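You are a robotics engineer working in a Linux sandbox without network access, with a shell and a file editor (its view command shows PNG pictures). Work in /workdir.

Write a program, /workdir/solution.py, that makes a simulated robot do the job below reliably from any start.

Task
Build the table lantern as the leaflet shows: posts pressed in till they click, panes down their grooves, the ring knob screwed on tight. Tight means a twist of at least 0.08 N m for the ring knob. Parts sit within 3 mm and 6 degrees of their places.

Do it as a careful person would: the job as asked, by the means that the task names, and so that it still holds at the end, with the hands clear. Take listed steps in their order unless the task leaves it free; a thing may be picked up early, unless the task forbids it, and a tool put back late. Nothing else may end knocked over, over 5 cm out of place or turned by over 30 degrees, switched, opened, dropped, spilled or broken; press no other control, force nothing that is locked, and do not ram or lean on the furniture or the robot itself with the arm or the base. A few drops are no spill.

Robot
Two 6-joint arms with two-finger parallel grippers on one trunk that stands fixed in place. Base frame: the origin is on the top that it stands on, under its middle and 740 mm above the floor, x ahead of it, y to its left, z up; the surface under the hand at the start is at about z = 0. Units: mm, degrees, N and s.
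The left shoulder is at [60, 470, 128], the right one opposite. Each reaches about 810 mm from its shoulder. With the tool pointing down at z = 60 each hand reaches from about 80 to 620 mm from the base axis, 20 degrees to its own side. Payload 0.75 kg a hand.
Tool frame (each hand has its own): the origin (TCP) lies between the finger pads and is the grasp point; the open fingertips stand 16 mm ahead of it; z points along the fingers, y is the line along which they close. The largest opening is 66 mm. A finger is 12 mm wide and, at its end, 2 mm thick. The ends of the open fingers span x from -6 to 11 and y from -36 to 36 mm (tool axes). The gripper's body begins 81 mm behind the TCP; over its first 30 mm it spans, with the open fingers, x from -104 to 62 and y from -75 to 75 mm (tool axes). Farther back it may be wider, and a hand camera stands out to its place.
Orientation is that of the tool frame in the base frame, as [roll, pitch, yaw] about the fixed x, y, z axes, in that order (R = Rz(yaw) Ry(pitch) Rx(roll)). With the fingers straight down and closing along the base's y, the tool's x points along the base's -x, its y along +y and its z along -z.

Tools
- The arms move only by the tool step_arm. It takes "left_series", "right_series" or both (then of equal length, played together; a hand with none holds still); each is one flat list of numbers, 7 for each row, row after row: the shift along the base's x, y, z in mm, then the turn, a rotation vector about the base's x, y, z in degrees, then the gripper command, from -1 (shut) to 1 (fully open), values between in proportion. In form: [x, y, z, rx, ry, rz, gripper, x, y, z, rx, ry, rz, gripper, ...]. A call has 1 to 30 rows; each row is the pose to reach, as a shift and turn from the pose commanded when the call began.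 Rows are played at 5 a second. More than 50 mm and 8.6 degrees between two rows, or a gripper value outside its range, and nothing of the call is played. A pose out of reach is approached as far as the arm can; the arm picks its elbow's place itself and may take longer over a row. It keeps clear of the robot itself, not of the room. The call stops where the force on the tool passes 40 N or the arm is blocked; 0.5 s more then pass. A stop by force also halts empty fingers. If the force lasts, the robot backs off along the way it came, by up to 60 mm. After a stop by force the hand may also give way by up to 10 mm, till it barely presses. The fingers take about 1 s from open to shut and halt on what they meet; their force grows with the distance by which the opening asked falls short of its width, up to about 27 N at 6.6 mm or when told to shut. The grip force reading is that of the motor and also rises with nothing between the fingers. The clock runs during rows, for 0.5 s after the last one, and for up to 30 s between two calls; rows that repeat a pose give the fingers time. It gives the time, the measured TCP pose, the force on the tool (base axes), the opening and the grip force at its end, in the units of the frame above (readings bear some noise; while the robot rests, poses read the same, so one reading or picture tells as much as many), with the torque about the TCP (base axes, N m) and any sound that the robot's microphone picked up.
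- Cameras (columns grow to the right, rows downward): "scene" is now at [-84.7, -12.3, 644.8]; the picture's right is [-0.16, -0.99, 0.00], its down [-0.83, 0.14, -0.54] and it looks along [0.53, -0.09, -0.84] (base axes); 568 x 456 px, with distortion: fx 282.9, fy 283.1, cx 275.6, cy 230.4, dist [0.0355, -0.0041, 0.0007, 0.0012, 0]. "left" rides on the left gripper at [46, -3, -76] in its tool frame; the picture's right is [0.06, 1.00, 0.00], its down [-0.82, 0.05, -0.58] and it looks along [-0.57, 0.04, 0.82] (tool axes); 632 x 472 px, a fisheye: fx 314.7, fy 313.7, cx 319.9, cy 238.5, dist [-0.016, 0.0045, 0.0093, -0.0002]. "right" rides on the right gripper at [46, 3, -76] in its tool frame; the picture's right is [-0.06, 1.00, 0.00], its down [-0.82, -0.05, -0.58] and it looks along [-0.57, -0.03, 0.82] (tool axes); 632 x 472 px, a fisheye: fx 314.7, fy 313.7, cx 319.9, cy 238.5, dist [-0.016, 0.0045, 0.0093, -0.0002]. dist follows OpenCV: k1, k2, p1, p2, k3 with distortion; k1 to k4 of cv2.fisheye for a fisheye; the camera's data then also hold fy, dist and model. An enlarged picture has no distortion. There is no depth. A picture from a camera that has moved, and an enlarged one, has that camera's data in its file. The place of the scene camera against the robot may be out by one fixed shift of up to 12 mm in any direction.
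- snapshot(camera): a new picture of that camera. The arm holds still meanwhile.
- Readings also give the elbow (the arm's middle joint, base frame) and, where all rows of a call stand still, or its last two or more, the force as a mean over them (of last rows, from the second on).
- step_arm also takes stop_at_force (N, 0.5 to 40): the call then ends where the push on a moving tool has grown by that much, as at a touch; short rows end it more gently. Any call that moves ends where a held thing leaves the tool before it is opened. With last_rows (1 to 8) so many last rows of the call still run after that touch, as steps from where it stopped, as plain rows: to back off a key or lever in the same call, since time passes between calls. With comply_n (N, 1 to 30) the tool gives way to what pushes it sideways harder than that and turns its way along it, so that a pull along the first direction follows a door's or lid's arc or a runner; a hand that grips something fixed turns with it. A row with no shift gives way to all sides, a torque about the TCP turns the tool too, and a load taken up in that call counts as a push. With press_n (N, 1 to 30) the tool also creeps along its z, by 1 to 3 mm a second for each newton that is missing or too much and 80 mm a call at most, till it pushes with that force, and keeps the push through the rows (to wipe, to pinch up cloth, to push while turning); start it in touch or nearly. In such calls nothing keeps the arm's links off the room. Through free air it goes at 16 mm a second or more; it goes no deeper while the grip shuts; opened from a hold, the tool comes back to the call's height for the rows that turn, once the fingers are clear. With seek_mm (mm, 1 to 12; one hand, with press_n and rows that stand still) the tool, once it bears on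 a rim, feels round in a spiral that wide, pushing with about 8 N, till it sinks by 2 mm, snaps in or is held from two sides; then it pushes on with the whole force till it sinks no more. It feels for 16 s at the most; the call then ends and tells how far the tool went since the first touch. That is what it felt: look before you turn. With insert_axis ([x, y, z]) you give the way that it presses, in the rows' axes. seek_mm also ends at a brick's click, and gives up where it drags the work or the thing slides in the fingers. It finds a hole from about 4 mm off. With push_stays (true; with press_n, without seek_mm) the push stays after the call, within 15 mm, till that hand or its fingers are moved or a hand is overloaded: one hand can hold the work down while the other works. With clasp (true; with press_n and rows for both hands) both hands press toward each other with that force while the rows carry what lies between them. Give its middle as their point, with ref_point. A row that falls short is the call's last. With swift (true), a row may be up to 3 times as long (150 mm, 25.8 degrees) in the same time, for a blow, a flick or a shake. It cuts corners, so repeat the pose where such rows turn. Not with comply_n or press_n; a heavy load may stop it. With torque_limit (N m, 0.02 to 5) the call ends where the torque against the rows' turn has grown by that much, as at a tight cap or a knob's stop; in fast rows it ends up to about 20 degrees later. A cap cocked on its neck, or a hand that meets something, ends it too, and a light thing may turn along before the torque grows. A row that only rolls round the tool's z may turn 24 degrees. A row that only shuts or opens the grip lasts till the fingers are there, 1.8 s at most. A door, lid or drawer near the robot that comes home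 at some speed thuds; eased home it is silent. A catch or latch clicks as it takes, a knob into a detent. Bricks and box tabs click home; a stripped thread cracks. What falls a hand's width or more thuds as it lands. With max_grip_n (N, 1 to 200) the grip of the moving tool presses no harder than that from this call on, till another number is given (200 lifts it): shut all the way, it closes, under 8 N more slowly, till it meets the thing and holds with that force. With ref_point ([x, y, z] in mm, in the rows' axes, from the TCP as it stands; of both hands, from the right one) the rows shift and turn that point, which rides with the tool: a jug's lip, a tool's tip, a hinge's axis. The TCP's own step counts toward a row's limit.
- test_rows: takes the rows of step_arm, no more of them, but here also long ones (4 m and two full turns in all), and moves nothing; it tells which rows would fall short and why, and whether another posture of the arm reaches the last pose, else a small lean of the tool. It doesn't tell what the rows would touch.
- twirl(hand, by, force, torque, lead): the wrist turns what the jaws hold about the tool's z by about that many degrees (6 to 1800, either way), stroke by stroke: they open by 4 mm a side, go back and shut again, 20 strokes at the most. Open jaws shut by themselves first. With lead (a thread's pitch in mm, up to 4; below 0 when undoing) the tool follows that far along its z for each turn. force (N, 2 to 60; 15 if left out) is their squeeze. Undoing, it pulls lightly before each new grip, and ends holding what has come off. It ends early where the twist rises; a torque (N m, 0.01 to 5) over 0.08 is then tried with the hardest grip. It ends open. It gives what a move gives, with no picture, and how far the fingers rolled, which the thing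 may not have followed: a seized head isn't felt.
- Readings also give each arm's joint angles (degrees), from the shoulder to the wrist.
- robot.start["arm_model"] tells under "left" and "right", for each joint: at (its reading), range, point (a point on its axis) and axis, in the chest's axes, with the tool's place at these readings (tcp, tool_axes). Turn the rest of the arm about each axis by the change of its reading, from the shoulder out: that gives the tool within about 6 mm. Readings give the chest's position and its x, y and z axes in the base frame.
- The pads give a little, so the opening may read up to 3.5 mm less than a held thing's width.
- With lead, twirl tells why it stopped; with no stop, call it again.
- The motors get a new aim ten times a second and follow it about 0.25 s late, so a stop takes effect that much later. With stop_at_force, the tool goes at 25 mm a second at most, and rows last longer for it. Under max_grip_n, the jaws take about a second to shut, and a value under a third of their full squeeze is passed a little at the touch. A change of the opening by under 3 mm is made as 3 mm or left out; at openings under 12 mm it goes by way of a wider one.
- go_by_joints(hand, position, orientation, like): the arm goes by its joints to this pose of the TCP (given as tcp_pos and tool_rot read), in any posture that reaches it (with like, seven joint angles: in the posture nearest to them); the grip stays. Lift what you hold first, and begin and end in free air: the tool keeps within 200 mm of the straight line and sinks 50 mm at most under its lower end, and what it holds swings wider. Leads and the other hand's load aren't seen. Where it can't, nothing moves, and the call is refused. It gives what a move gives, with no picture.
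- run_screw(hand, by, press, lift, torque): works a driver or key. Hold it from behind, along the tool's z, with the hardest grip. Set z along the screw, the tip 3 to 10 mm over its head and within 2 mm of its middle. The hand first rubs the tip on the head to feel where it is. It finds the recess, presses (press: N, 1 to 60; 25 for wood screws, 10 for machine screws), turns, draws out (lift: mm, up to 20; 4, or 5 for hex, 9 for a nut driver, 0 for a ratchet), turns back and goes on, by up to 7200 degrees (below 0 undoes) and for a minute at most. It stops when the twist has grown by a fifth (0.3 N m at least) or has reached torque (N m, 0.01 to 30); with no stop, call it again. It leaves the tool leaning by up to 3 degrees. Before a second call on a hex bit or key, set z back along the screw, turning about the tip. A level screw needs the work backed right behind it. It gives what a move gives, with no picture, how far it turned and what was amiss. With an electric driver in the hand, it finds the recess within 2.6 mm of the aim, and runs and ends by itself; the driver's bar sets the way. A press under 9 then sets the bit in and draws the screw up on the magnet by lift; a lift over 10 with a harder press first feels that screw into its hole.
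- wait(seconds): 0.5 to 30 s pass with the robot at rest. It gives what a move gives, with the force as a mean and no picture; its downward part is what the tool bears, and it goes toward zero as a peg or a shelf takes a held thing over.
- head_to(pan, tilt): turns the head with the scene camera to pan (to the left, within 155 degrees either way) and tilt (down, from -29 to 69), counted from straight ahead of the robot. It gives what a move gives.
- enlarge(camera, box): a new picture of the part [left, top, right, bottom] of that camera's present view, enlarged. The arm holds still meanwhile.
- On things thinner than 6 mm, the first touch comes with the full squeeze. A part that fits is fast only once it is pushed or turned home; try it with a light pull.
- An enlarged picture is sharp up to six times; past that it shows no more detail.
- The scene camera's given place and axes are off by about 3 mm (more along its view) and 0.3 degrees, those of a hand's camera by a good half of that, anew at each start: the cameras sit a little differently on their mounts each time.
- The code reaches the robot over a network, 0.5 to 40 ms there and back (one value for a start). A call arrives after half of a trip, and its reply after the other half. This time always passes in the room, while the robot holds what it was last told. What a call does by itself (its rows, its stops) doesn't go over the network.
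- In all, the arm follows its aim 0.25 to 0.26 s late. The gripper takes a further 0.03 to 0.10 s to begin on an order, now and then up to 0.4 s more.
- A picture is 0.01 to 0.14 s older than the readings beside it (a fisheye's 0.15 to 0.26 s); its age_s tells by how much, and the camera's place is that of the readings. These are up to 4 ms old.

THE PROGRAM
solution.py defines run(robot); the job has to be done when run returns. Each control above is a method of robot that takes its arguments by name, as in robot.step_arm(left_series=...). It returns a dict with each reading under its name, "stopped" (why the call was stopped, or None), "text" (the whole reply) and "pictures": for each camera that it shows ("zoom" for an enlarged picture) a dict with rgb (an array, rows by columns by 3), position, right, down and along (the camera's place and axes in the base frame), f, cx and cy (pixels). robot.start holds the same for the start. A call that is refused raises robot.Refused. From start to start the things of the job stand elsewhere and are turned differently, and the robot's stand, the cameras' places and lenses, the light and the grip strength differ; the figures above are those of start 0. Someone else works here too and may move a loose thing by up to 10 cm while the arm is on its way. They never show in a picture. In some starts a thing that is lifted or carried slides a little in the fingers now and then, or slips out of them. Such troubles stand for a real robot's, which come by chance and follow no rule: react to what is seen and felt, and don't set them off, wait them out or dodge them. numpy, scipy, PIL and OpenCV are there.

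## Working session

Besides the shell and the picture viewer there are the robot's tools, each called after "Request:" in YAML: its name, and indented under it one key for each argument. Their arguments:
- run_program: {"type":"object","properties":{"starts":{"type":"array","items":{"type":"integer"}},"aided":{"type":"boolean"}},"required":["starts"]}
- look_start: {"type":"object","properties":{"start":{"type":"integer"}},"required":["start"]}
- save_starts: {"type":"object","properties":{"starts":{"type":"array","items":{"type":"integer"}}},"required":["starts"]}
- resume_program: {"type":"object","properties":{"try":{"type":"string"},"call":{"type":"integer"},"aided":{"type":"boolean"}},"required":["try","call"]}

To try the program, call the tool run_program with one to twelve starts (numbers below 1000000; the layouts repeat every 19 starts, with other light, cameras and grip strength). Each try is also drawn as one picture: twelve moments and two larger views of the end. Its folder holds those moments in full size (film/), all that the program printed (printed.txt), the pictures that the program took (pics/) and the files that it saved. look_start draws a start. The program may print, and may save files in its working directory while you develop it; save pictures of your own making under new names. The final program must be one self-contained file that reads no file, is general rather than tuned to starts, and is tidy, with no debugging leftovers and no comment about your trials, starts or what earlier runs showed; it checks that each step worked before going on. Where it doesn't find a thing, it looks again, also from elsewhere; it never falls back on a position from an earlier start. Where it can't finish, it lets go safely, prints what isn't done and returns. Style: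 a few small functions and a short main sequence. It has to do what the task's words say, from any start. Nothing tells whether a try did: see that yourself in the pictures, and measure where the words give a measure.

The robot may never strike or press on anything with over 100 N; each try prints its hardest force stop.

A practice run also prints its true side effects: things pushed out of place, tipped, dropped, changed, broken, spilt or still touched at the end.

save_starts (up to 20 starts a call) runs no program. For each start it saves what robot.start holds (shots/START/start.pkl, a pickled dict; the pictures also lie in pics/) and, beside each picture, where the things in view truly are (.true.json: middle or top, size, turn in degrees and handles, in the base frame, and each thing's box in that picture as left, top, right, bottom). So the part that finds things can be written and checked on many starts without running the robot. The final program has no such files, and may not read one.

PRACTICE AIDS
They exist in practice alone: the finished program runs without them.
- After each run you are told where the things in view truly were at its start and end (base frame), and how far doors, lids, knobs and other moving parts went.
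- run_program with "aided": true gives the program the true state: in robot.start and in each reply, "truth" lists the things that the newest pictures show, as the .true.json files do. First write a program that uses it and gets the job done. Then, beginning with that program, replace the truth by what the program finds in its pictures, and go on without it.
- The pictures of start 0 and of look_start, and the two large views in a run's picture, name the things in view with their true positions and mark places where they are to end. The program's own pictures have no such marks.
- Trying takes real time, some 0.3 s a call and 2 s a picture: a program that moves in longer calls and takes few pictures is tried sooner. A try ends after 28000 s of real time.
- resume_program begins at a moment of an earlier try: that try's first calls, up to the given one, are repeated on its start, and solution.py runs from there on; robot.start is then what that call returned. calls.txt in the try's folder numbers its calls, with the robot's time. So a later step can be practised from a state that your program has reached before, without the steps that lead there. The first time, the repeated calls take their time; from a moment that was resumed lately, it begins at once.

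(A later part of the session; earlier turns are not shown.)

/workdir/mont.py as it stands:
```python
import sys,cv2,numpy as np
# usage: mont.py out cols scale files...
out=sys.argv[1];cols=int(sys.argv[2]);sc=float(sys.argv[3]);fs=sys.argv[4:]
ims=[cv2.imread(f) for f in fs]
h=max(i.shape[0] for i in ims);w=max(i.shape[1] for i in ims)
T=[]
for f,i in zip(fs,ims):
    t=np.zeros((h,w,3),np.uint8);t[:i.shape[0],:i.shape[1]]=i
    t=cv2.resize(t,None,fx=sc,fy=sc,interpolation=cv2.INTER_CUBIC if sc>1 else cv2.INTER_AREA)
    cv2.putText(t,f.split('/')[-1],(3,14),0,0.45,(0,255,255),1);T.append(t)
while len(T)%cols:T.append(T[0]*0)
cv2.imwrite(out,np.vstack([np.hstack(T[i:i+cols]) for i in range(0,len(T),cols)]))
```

```bash
cd /workdir; d=$(ls -d runs/* | tail -1); cat $d/printed.txt; python3 mont.py /tmp/m.png 3 0.9 $(ls $d/pics/*.png | tail -5)
```

```text
/workdir/runs/004_start0 ['.link', 'solution.py', 'printed.txt', 'pics'] True
s 3.9 [306.0, -40.6, 150.5] [-178.6, -0.8, -179.4] [60.2, 29.8, 0.0, 61.8, 0.1, 90.0, 59.5] [-1.4, -2.6, -0.5]
w 5.5 [306.3, -39.8, 150.6] [-178.7, -0.8, -179.4] [60.2, 29.9, 0.0, 61.7, 0.1, 90.0, 59.5] [-1.7, -2.8, 0.2]
w 9.0 [306.3, -39.4, 150.7] [-178.7, -0.8, -179.4] [60.2, 29.9, 0.0, 61.6, 0.1, 90.0, 59.5] [-1.3, -2.7, -0.2]
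0+1 9.8 [307.1, -38.1, 150.5] [-178.8, -0.7, -179.4] [60.2, 30.3, 0.0, 61.0, 0.1, 90.1, 59.5] [-2.4, -3.6, -0.8]
0+1 10.5 [307.4, -37.5, 149.8] [-178.8, -0.8, -179.4] [60.2, 30.5, 0.0, 60.8, 0.1, 90.2, 59.5] [-0.8, -3.4, -0.4]
0+1 11.2 [307.4, -37.4, 149.6] [-178.8, -0.8, -179.4] [60.2, 30.5, 0.0, 60.7, 0.1, 90.2, 59.5] [-2.1, -2.9, -0.1]
0+1 12.0 [307.7, -36.8, 149.2] [-178.7, -0.8, -179.4] [60.2, 30.6, 0.0, 60.6, 0.1, 90.2, 59.5] [-2.0, -3.3, -1.0]
0+1 12.7 [308.1, -36.3, 149.2] [-178.8, -0.8, -179.4] [60.2, 30.8, 0.0, 60.4, 0.1, 90.2, 59.5] [-1.8, -2.0, -1.1]
0+1 13.5 [309.2, -36.5, 149.7] [-178.8, -0.8, -179.5] [60.1, 30.9, 0.0, 60.1, 0.1, 90.4, 59.5] [-1.3, -2.9, -0.7]
0+1 14.2 [310.3, -36.4, 149.5] [-178.9, -0.7, -179.5] [60.0, 31.0, 0.0, 60.1, 0.1, 90.3, 59.4] [-0.9, -0.8, 0.4]
0+1 15.0 [311.4, -36.9, 149.4] [-178.9, -0.7, -179.5] [59.8, 31.0, 0.0, 60.1, 0.1, 90.3, 59.3] [-1.6, -3.5, -0.1]
0-1 15.7 [311.7, -36.9, 149.2] [-178.8, -0.8, -179.5] [59.8, 31.1, 0.0, 60.0, 0.1, 90.4, 59.3] [-1.8, -2.3, -0.1]
0-1 16.5 [311.7, -36.9, 149.1] [-178.8, -0.8, -179.5] [59.8, 31.1, 0.0, 59.9, 0.1, 90.4, 59.3] [-0.6, 0.0, -0.7]
0-1 17.2 [311.8, -36.7, 149.1] [-178.9, -0.7, -179.5] [59.8, 31.1, 0.0, 59.9, 0.1, 90.4, 59.3] [0.9, 0.2, 0.2]
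0-1 18.0 [311.7, -36.9, 147.7] [-178.8, -0.8, -179.5] [59.8, 31.1, 0.0, 60.2, 0.1, 90.2, 59.3] [0.9, 1.4, 1.7]
0-1 18.7 [311.6, -36.9, 147.6] [-178.8, -0.8, -179.5] [59.8, 31.1, 0.0, 60.2, 0.1, 90.1, 59.3] [1.4, 1.4, 0.6]
0-1 19.4 [311.2, -37.7, 146.1] [-178.6, -0.9, -179.6] [59.8, 31.1, 0.0, 60.5, 0.1, 90.1, 59.3] [1.4, 1.4, 0.9]
0-1 20.2 [311.1, -37.7, 146.1] [-178.6, -0.9, -179.5] [59.8, 31.1, 0.0, 60.5, 0.1, 90.1, 59.3] [1.3, 2.0, 0.7]
0-1 20.9 [309.5, -37.3, 144.9] [-178.5, -0.9, -179.5] [60.0, 31.1, 0.0, 60.8, 0.1, 89.9, 59.5] [1.4, 2.1, 1.4]
1+1 21.7 [309.4, -37.3, 144.9] [-178.5, -0.9, -179.6] [60.0, 31.1, 0.0, 60.8, 0.1, 89.9, 59.5] [0.1, 1.9, 0.3]
1+1 22.4 [308.6, -37.0, 144.9] [-178.5, -0.9, -179.6] [60.1, 31.1, 0.0, 60.8, 0.1, 90.0, 59.6] [-0.5, -1.6, -0.9]
1+1 23.2 [308.8, -36.5, 147.7] [-178.6, -0.9, -179.6] [60.1, 31.1, 0.0, 60.3, 0.1, 90.3, 59.6] [-0.5, -3.1, -0.5]
1+1 23.9 [309.4, -35.5, 149.6] [-178.8, -0.8, -179.6] [60.1, 31.1, 0.0, 59.8, 0.1, 90.5, 59.6] [-1.6, -3.5, -1.6]
1+1 24.7 [309.9, -34.6, 149.3] [-178.8, -0.7, -179.5] [60.1, 31.4, 0.0, 59.4, 0.1, 90.7, 59.6] [-1.6, -3.2, -0.4]
1+1 25.4 [310.2, -33.4, 150.1] [-178.8, -0.7, -179.6] [60.2, 31.6, 0.0, 58.8, 0.1, 90.9, 59.7] [-2.3, -3.6, -0.6]
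1+1 26.1 [309.5, -32.1, 150.1] [-178.8, -0.7, -179.5] [60.3, 31.8, 0.0, 58.6, 0.1, 91.0, 59.8] [-1.1, -3.6, -0.5]
1+1 26.9 [309.8, -31.5, 149.6] [-178.8, -0.7, -179.6] [60.3, 32.0, 0.0, 58.2, 0.1, 91.1, 59.8] [-0.6, -2.9, -0.6]
1-1 27.6 [309.8, -31.3, 149.6] [-178.8, -0.7, -179.6] [60.3, 32.0, 0.0, 58.2, 0.1, 91.1, 59.8] [-0.2, 0.1, 0.4]
1-1 28.4 [309.9, -31.0, 149.5] [-179.0, -0.7, -179.6] [60.3, 32.1, 0.0, 58.2, 0.1, 91.0, 59.8] [1.9, 0.5, 0.6]
1-1 29.1 [309.9, -31.0, 149.4] [-178.9, -0.7, -179.6] [60.3, 32.1, 0.0, 58.2, 0.1, 91.0, 59.8] [0.7, 1.2, 0.7]
1-1 29.9 [309.3, -31.9, 147.1] [-178.6, -0.9, -179.6] [60.3, 32.0, 0.0, 58.7, 0.1, 90.9, 59.8] [1.7, 1.6, 0.0]
1-1 30.6 [308.7, -32.9, 144.1] [-178.4, -1.0, -179.6] [60.3, 32.0, 0.0, 59.2, 0.1, 90.6, 59.8] [0.9, 3.2, 0.9]
1-1 31.4 [308.2, -33.6, 142.9] [-178.2, -1.1, -179.6] [60.3, 32.0, 0.0, 59.5, 0.1, 90.6, 59.8] [2.1, 3.8, 0.8]
1-1 32.1 [307.8, -34.1, 141.5] [-178.1, -1.2, -179.6] [60.3, 32.0, 0.0, 59.9, 0.1, 90.4, 59.8] [2.3, 3.8, 0.2]
1-1 32.9 [307.4, -34.8, 140.5] [-178.0, -1.2, -179.6] [60.3, 31.9, 0.0, 60.3, 0.1, 90.1, 59.8] [1.4, 3.2, -0.1]
2+1 33.6 [307.3, -35.3, 141.5] [-178.1, -1.2, -179.6] [60.3, 31.7, 0.0, 60.3, 0.1, 90.2, 59.8] [0.5, 2.8, -0.2]
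2+1 34.4 [307.1, -35.6, 142.7] [-178.1, -1.2, -179.6] [60.3, 31.5, 0.0, 60.5, 0.1, 90.2, 59.8] [2.7, 5.1, 0.8]
2+1 35.1 [307.0, -35.7, 143.0] [-178.1, -1.2, -179.6] [60.3, 31.5, 0.0, 60.5, 0.1, 90.3, 59.8] [1.7, 3.5, 0.2]
2+1 36.0 [306.4, -36.4, 143.1] [-177.9, -1.3, -179.6] [60.3, 31.5, 0.0, 60.5, 0.1, 90.5, 59.8] [0.9, 1.9, -0.1]
2+1 36.7 [306.7, -35.9, 143.6] [-178.1, -1.1, -179.6] [60.3, 31.4, 0.0, 60.5, 0.1, 90.3, 59.8] [1.5, 1.5, -0.7]
2+1 37.4 [306.6, -35.9, 143.8] [-178.1, -1.1, -179.6] [60.3, 31.4, 0.0, 60.5, 0.1, 90.3, 59.8] [1.1, 2.6, 0.1]
2+1 38.2 [306.4, -36.9, 144.6] [-177.9, -1.3, -179.6] [60.3, 31.4, 0.0, 60.4, 0.1, 90.7, 59.8] [0.3, 0.0, -1.7]
2+1 38.9 [306.4, -36.9, 144.8] [-178.0, -1.2, -179.6] [60.3, 31.3, 0.0, 60.4, 0.1, 90.7, 59.8] [1.1, 0.9, -1.0]
2-1 39.7 [306.4, -36.9, 145.1] [-178.0, -1.2, -179.6] [60.3, 31.3, 0.0, 60.4, 0.1, 90.7, 59.8] [1.8, 0.5, 0.0]
2-1 40.4 [306.4, -36.7, 145.4] [-178.0, -1.2, -179.6] [60.3, 31.3, 0.0, 60.3, 0.1, 90.8, 59.8] [0.2, 0.1, 0.0]
2-1 41.2 [306.5, -36.5, 145.6] [-178.1, -1.2, -179.6] [60.3, 31.3, 0.0, 60.3, 0.1, 90.7, 59.8] [1.3, 0.5, -1.1]
2-1 41.9 [306.8, -36.1, 145.9] [-178.2, -1.1, -179.6] [60.3, 31.3, 0.0, 60.3, 0.1, 90.6, 59.8] [0.7, 0.0, -0.5]
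2-1 42.7 [307.3, -35.5, 145.9] [-178.4, -1.0, -179.6] [60.3, 31.3, 0.0, 60.3, 0.1, 90.3, 59.8] [1.2, 2.2, 0.3]
2-1 43.4 [307.5, -35.1, 145.8] [-178.6, -0.9, -179.6] [60.3, 31.3, 0.0, 60.3, 0.1, 90.2, 59.8] [1.6, 3.5, 1.2]
2-1 44.1 [307.4, -35.3, 143.8] [-178.5, -0.9, -179.6] [60.3, 31.2, 0.0, 60.7, 0.1, 89.8, 59.8] [1.5, 2.7, 0.1]
2-1 44.9 [307.6, -35.1, 143.8] [-178.6, -0.9, -179.6] [60.3, 31.2, 0.0, 60.7, 0.1, 89.7, 59.8] [0.7, 2.3, 0.1]
r0+1 45.6 [307.0, -35.2, 141.7] [-178.6, -1.0, -179.6] [60.3, 31.2, 0.0, 61.2, 0.2, 89.4, 59.8] [2.3, 4.0, 0.3]
r0+1 46.4 [306.5, -33.8, 140.7] [-179.0, -1.2, -179.5] [60.3, 31.2, 0.0, 61.4, 0.5, 88.9, 59.8] [2.6, 3.0, 0.6]
r0+1 47.1 [306.2, -34.0, 140.5] [-179.5, -1.0, -179.5] [60.3, 30.7, 0.0, 62.2, 0.6, 88.0, 59.8] [2.7, 3.8, 0.5]
r0+1 47.9 [305.4, -34.0, 140.5] [179.9, -0.9, -179.5] [60.3, 30.2, 0.0, 63.1, 0.9, 87.1, 59.7] [1.1, 3.8, 0.0]
r0+1 48.6 [305.6, -34.0, 140.8] [179.5, -1.0, -179.4] [60.2, 29.9, 0.0, 63.5, 1.2, 86.7, 59.5] [2.1, 3.2, -0.1]
r0-1 49.4 [305.6, -34.1, 140.9] [179.5, -1.0, -179.4] [60.2, 29.9, 0.0, 63.5, 1.2, 86.7, 59.5] [1.7, 3.5, -0.5]
r0-1 50.1 [305.5, -35.9, 141.1] [180.0, -1.0, -179.4] [60.2, 29.9, 0.0, 63.5, 0.9, 87.2, 59.5] [1.1, 1.4, -0.2]
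r0-1 50.9 [306.2, -37.5, 142.0] [-179.5, -0.9, -179.4] [60.2, 29.9, 0.0, 63.3, 0.6, 87.7, 59.4] [-0.8, -0.9, -1.1]
r0-1 51.6 [305.9, -37.5, 146.6] [-179.4, -0.9, -179.4] [60.2, 29.9, 0.0, 62.5, 0.6, 88.6, 59.4] [-1.7, -2.1, -1.5]
r0-1 52.4 [306.8, -39.2, 147.4] [-178.9, -0.7, -179.3] [60.2, 29.9, 0.0, 62.3, 0.1, 89.1, 59.4] [-1.4, -2.5, -0.6]
r1+1 53.1 [306.4, -38.4, 149.1] [-178.7, -1.1, -179.3] [60.2, 30.3, 0.0, 61.2, 0.3, 90.2, 59.4] [-1.1, -3.1, -0.1]
r1+1 53.9 [305.1, -37.3, 148.9] [-178.9, -1.5, -179.4] [60.2, 30.4, 0.0, 61.1, 0.8, 90.2, 59.4] [-2.0, -3.1, -0.6]
r1+1 54.6 [305.2, -35.7, 148.8] [-178.7, -1.9, -179.4] [60.2, 31.1, 0.0, 60.0, 1.0, 91.0, 59.4] [-0.5, -3.4, -0.7]
r1+1 55.3 [304.2, -35.2, 148.9] [-178.9, -2.2, -179.3] [60.1, 31.1, 0.0, 60.0, 1.4, 91.0, 59.4] [-2.3, -2.1, 0.0]
r1+1 56.1 [303.6, -34.7, 149.8] [-178.9, -2.7, -179.3] [60.0, 31.4, 0.0, 59.4, 1.8, 91.6, 59.3] [-0.8, -0.2, 0.3]
r1-1 56.8 [303.9, -34.2, 149.7] [-179.1, -2.8, -179.4] [60.0, 31.4, 0.0, 59.4, 2.0, 91.4, 59.3] [-0.2, 0.9, 1.1]
r1-1 57.6 [305.4, -35.1, 149.8] [-178.8, -2.3, -179.4] [60.0, 31.4, 0.0, 59.4, 1.5, 91.4, 59.3] [0.2, -1.5, 0.6]
r1-1 58.4 [307.2, -34.6, 148.2] [-179.0, -1.8, -179.4] [60.0, 31.4, 0.0, 59.7, 1.1, 90.8, 59.3] [1.2, 1.0, -0.2]
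r1-1 59.2 [308.3, -35.3, 144.6] [-178.8, -1.5, -179.4] [60.0, 31.4, 0.0, 60.3, 0.7, 90.1, 59.3] [1.0, 3.0, 0.4]
r1-1 59.9 [309.3, -36.1, 143.3] [-178.6, -1.2, -179.4] [60.0, 31.4, 0.0, 60.6, 0.3, 89.8, 59.3] [1.2, 1.8, 1.6]
r2+1 60.7 [309.4, -36.4, 143.3] [-178.5, -0.9, -179.3] [60.1, 31.4, 0.0, 60.7, 0.1, 89.8, 59.4] [0.8, 1.3, 0.5]
r2+1 61.4 [309.3, -36.4, 143.4] [-178.4, -0.9, -179.3] [60.1, 31.3, 0.0, 60.7, 0.0, 89.8, 59.4] [1.3, 1.4, -0.5]
r2+1 62.2 [308.8, -36.0, 141.8] [-178.5, -1.0, -178.7] [60.1, 31.3, 0.0, 60.9, 0.1, 89.5, 58.8] [1.8, 0.8, 0.9]
r2+1 62.9 [308.7, -35.9, 141.2] [-178.6, -1.1, -178.1] [60.1, 31.3, 0.0, 61.1, 0.3, 89.4, 58.1] [1.7, 3.6, 0.3]
r2+1 63.8 [308.7, -36.2, 140.2] [-178.5, -1.0, -177.6] [60.1, 31.3, 0.0, 61.3, 0.1, 89.2, 57.7] [1.6, 2.8, 0.1]
r2-1 64.5 [308.3, -36.1, 140.3] [-178.6, -1.1, -177.6] [60.1, 31.3, 0.0, 61.3, 0.2, 89.2, 57.7] [1.2, 2.6, 0.4]
r2-1 65.2 [308.5, -36.3, 140.4] [-178.5, -1.0, -177.9] [60.1, 31.2, 0.0, 61.3, 0.1, 89.2, 58.0] [2.4, 2.6, 1.0]
r2-1 66.0 [308.1, -36.1, 140.5] [-178.6, -1.1, -178.1] [60.1, 31.2, 0.0, 61.4, 0.2, 89.3, 58.2] [1.2, 2.8, 0.0]
r2-1 66.7 [308.4, -36.3, 140.6] [-178.5, -1.0, -179.0] [60.1, 31.2, 0.0, 61.4, 0.1, 89.3, 59.1] [2.3, 2.4, 1.1]
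r2-1 67.5 [308.8, -36.9, 140.8] [-178.4, -0.9, -179.4] [60.1, 31.2, 0.0, 61.4, 0.0, 89.3, 59.5] [0.3, 2.4, -0.1]
61.85603594779968
{'position': array([263.4, -31.4, 217. ]), 'right': array([ 0.0492,  0.9984, -0.0276]), 'down': array([ 0.8259, -0.0252,  0.5632]), 'along': array([ 0.5616, -0.0506, -0.8258]), 'f': 612.4, 'cx': 315.6, 'cy': 688.6, 'age_s': 0.242} (632, 632, 3)
{'position': array([263.4, -31.4, 217. ]), 'right': array([ 0.0493,  0.9984, -0.0276]), 'down': array([ 0.8259, -0.0252,  0.5633]), 'along': array([ 0.5616, -0.0506, -0.8258]), 'f': 278.0, 'cx': 315.6, 'cy': 436.6, 'age_s': 0.236} (632, 632, 3)
{'position': array([263.4, -31.4, 217. ]), 'right': array([ 0.0493,  0.9984, -0.0276]), 'down': array([ 0.8259, -0.0252,  0.5633]), 'along': array([ 0.5616, -0.0506, -0.8258]), 'f': 147.3, 'cx': 315.8, 'cy': 315.8, 'age_s': 0.229} (632, 632, 3)
{'position': array([263.4, -31.4, 217. ]), 'right': array([ 0.0493,  0.9984, -0.0276]), 'down': array([ 0.8259, -0.0252,  0.5633]), 'along': array([ 0.5617, -0.0506, -0.8258]), 'f': 1227.9, 'cx': -263.5, 'cy': 1344.2, 'age_s': 0.222} (632, 632, 3)
dict_keys(['stopped', 'text', '3.90 times; it has an f, cx and cy of its own', 'pictures'])
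{'stopped': None, 'text': 'right hand would fall short: row 2 (row 2: the arm is stretched; short by 497.0 mm and 0.0 degrees; no clear posture reaches the last pose from here)', 'right hand would fall short': 'row 2 (row 2: the arm is stretched; short by 497.0 mm and 0.0 degrees; no clear posture reaches the last pose from here)', 'pictures': {}}
```

View /tmp/m.png

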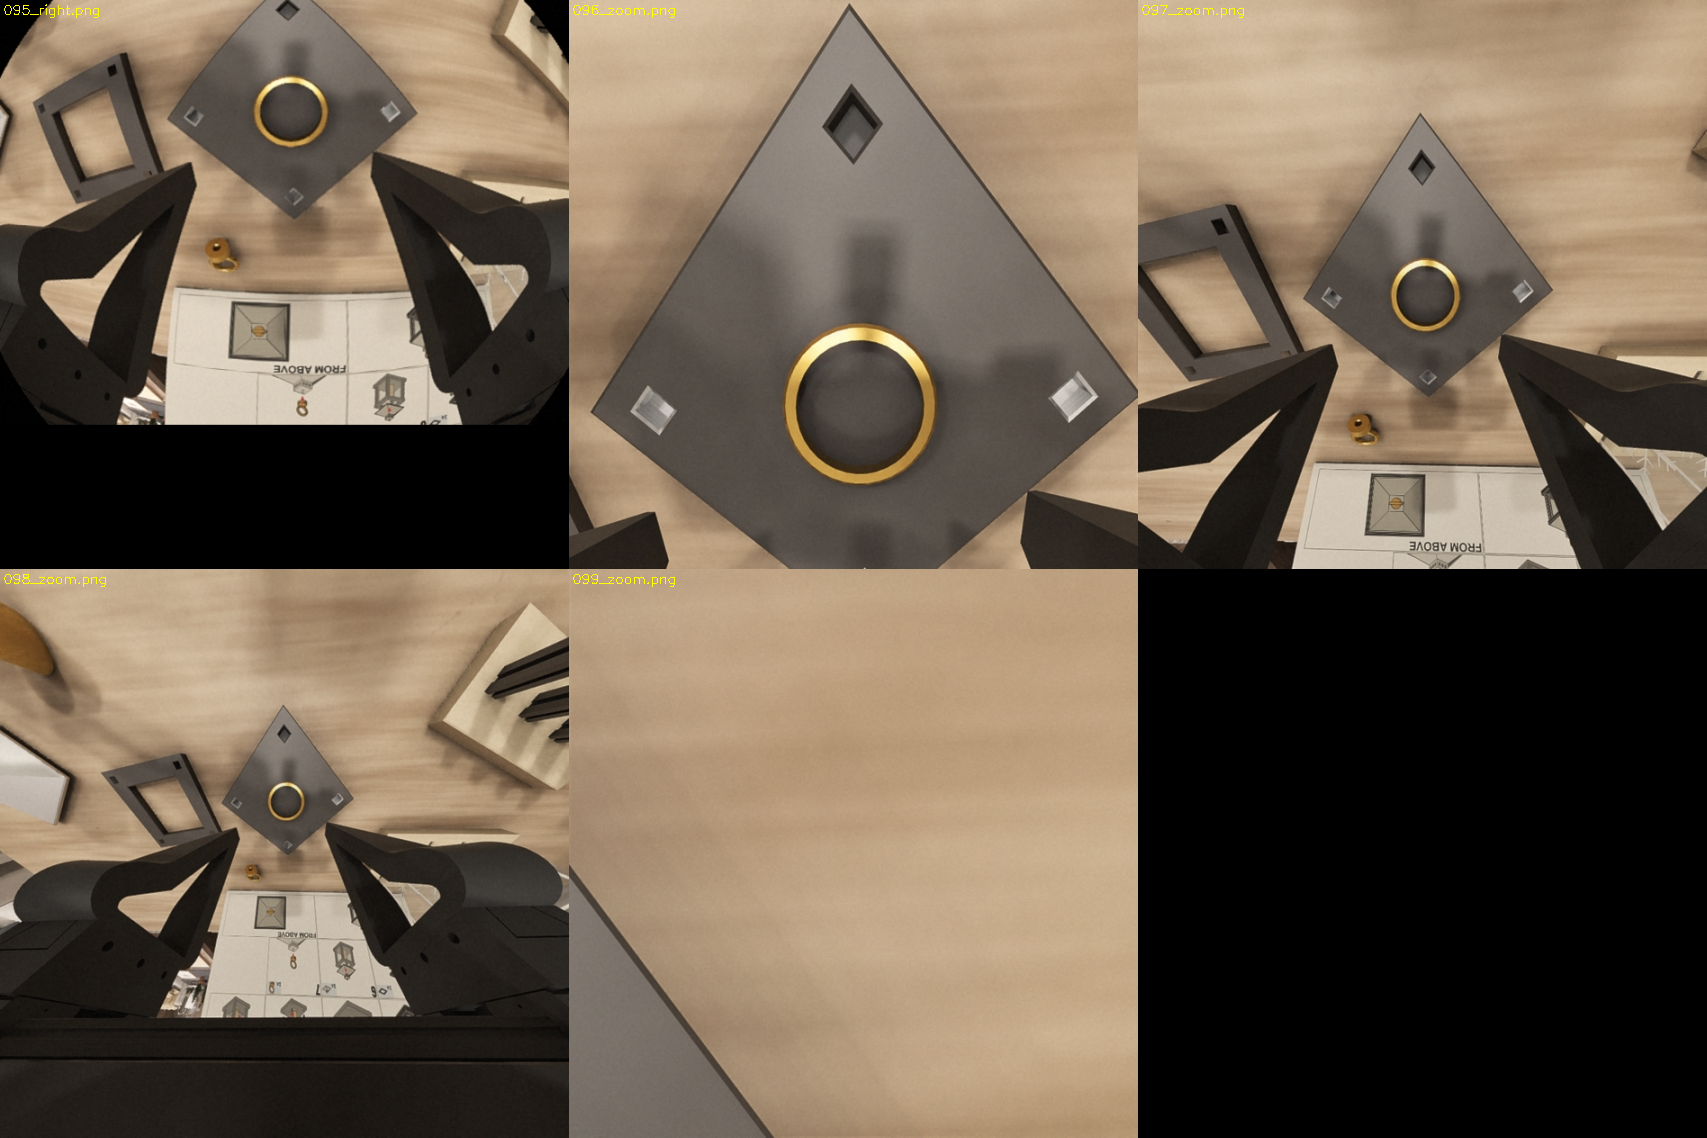

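```bash
mkdir -p /workdir/src /workdir/dev; cd /workdir; cat > dev/basic.py <<'E'
import numpy as np, pickle, time, os
from scipy.spatial.transform import Rotation as Rot
def pose(p=(0,0,0),R=np.eye(3)):
    T=np.eye(4);T[:3,:3]=R;T[:3,3]=p;return T
def rot(v): return Rot.from_rotvec(v,degrees=True).as_matrix()
def down(yaw,tilt=0):
    return rot([0,0,yaw])@np.diag([-1.,1,-1])@rot([0,tilt,0])
class B:
    def __init__(s,robot):
        s.robot=robot;s.r=robot.start;s.g={'left':1,'right':1}
        s.cmd={h:s.read(h) for h in s.g}
        s.log=[]
    def read(s,h):
        return pose(s.r[h+'_tcp_pos'],Rot.from_euler('xyz',s.r[h+'_tool_rot'],degrees=True).as_matrix())
    def go(s,h,T,g=None,speed=30,hold=0,**k):
        if g is not None: s.g[h]=g
        C=s.cmd[h]
        d=T[:3,3]-C[:3,3];rv=Rot.from_matrix(T[:3,:3]@C[:3,:3].T).as_rotvec(degrees=True)
        n=int(max(1,np.ceil(np.linalg.norm(d)/speed),np.ceil(np.linalg.norm(rv)/8)))
        rows=[]
        for i in range(1,n+1+hold):
            f=min(1,i/n);rows+=list(d*f)+list(rv*f)+[s.g[h]]
        s.r=s.robot.step_arm(**{h+'_series':[float(x) for x in rows]},**k)
        s.cmd[h]=T.copy()
        if s.r['stopped']: print('STOP',s.r['stopped']); s.cmd[h]=s.read(h)
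        return s.r
    def zoom(s,h,P,half,tag=''):
        c=s.robot.start['pictures'][h]
        Rc=np.array([c['right'],c['down'],c['along']]).T;Tc=pose(c['position'],Rc)
        if h!='scene':
            T0=pose(s.robot.start[h+'_tcp_pos'],Rot.from_euler('xyz',s.robot.start[h+'_tool_rot'],degrees=True).as_matrix())
            Tc=s.read(h)@np.linalg.inv(T0)@Tc
        q=(np.linalg.inv(Tc)@np.r_[P,1])[:3]
        r=np.hypot(q[0],q[1]);th=np.arctan2(r,q[2]) if h!='scene' else r/q[2]
        u=c['cx']+c['f']*th*q[0]/r;v=c['cy']+c['f']*th*q[1]/r
        w=half/np.linalg.norm(q)*c['f']
        H,W=c['rgb'].shape[:2]
        box=[int(max(0,u-w)),int(max(0,v-w)),int(min(W,u+w)),int(min(H,v+w))]
        z=s.robot.enlarge(camera=h,box=box)['pictures']['zoom']
        s.log.append(dict(tag=tag,h=h,box=box,pic=z,r={k:v for k,v in s.r.items() if k not in('pictures','text')},cmd=s.cmd.get(h)))
        return z
    def save(s):
        pickle.dump(s.log,open('log.pkl','wb'))
E
cat > solution.py <<'E'
import sys; sys.path.insert(0,'/workdir/dev')
from basic import *
def run(robot):
    b=B(robot)
    b.go('left',pose([300,420,280],down(0)))
    def view(h,P,dist,yaw,tilt,half,tag):
        R=down(yaw,tilt)
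        cam=np.array([46,0,-76.]);dr=np.array([-np.sin(np.radians(22)),0,np.cos(np.radians(22))])
        p=np.array(P)-R@(cam+dr*dist)
        hi=b.cmd[h].copy();hi[2,3]=max(hi[2,3],200);b.go(h,hi)
        b.go(h,pose([p[0],p[1],max(p[2],200)],R));b.go(h,pose(p,R),hold=2)
        b.zoom(h,P,half,tag)
    view('right',[307,-36,20],230,0,0,95,'base')
    view('right',[307,-36,20],230,45,30,95,'base')
    view('right',[307,-36,20],230,90,50,95,'base')
    b.zoom('right',[307,-36-70,20],25,'basec')
    view('right',[462,-111,10],150,0,0,30,'knob')
    view('right',[462,-111,10],150,80,0,30,'knob')
    view('right',[462,-111,10],150,80,40,30,'knob')
    view('right',[462,-111,10],150,30,-20,30,'knob')
    view('right',[317,-221,10],220,10,-10,90,'frame')
    view('right',[317,-221,10],220,50,30,90,'frame')
    view('right',[259,-427,40],220,0,0,90,'roof')
    view('right',[259,-427,40],220,37,40,90,'roof')
    b.zoom('right',[259,-427,65],25,'roofc')
    view('right',[157,-289,40],200,60,20,50,'candle')
    b.go('right',pose([300,-380,280],down(0)))
    view('left',[225,214,140],150,-21,0,25,'posttop')
    view('left',[225,214,140],150,-21,30,25,'posttop')
    b.zoom('left',[225,214,80],100,'post')
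    view('left',[225,214,140],150,-21,-20,25,'posttop')
    view('left',[422,199,80],230,-2,0,100,'pane')
    view('left',[422,199,80],230,-60,20,100,'pane')
    b.go('left',pose([300,420,280],down(0)))
    for P,hf,t in (([307,-36,20],100,'base'),([317,-221,10],90,'frame'),([259,-427,40],90,'roof'),([234,238,60],140,'post'),([422,222,60],150,'pane')):
        b.zoom('scene',P,hf,t)
    b.save()
E
```

```text
(no output)
```

Request:
run_program:
  starts: [0]

```text
start 0: the program ran to its end; ended at 85 s after 79 calls; force stops 0; side effects: none; picture: runs/005_start0/film.png
truly, at the start (base frame, mm): cast lantern base middle [307.0, -36.0, 17.0], turned -45.0 degrees; snowflake pane middle [424.0, 299.0, 64.0], turned -2.0 degrees; snowflake pane middle [423.0, 249.0, 64.0], turned -2.0 degrees; snowflake pane middle [422.0, 199.0, 64.0], turned -2.0 degrees; snowflake pane middle [420.0, 149.0, 64.0], turned -2.0 degrees; beeswax candle middle [157.0, -289.0, 35.0], turned -110.0 degrees; top frame middle [317.0, -221.0, 6.0], turned -82.0 degrees; lantern roof middle [259.0, -427.0, 38.0], turned 37.0 degrees; corner post middle [261.0, 308.0, 76.0], turned -111.0 degrees; corner post middle [243.0, 261.0, 76.0], turned -111.0 degrees; corner post middle [225.0, 214.0, 76.0], turned -111.0 degrees; corner post middle [207.0, 168.0, 76.0], turned -111.0 degrees; ring knob middle [462.0, -111.0, 8.0], turned 93.0 degrees; post board middle [234.0, 238.0, 11.0], turned -111.0 degrees; pane board middle [422.0, 222.0, 13.0], turned -92.0 degrees; lantern leaflet middle [617.0, 22.0, 133.0], turned -92.0 degrees
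truly, at the end (base frame, mm): cast lantern base middle [307.0, -36.0, 17.0], turned -45.0 degrees; snowflake pane middle [424.0, 299.0, 64.0], turned -2.0 degrees; snowflake pane middle [423.0, 249.0, 64.0], turned -2.0 degrees; snowflake pane middle [422.0, 199.0, 64.0], turned -2.0 degrees; snowflake pane middle [420.0, 149.0, 64.0], turned -2.0 degrees; beeswax candle middle [157.0, -289.0, 35.0], turned -110.0 degrees; top frame middle [317.0, -221.0, 6.0], turned -82.0 degrees; lantern roof middle [259.0, -427.0, 38.0], turned 37.0 degrees; corner post middle [261.0, 308.0, 76.0], turned -111.0 degrees; corner post middle [243.0, 261.0, 76.0], turned -111.0 degrees; corner post middle [225.0, 214.0, 76.0], turned -111.0 degrees; corner post middle [207.0, 168.0, 76.0], turned -111.0 degrees; ring knob middle [462.0, -111.0, 8.0], turned 93.0 degrees; post board middle [234.0, 238.0, 11.0], turned -111.0 degrees; pane board middle [422.0, 222.0, 13.0], turned -92.0 degrees
```

```bash
cd /workdir; d=$(ls -d runs/* | tail -1); echo $d; cat $d/printed.txt | tail; python3 mont.py /tmp/m.png 3 0.9 $(ls $d/pics/*zoom.png | head -9);python3 mont.py /tmp/m2.png 4 0.75 $(ls $d/pics/*zoom.png | head -20 | tail -11)
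```

```text
runs/005_start0
```

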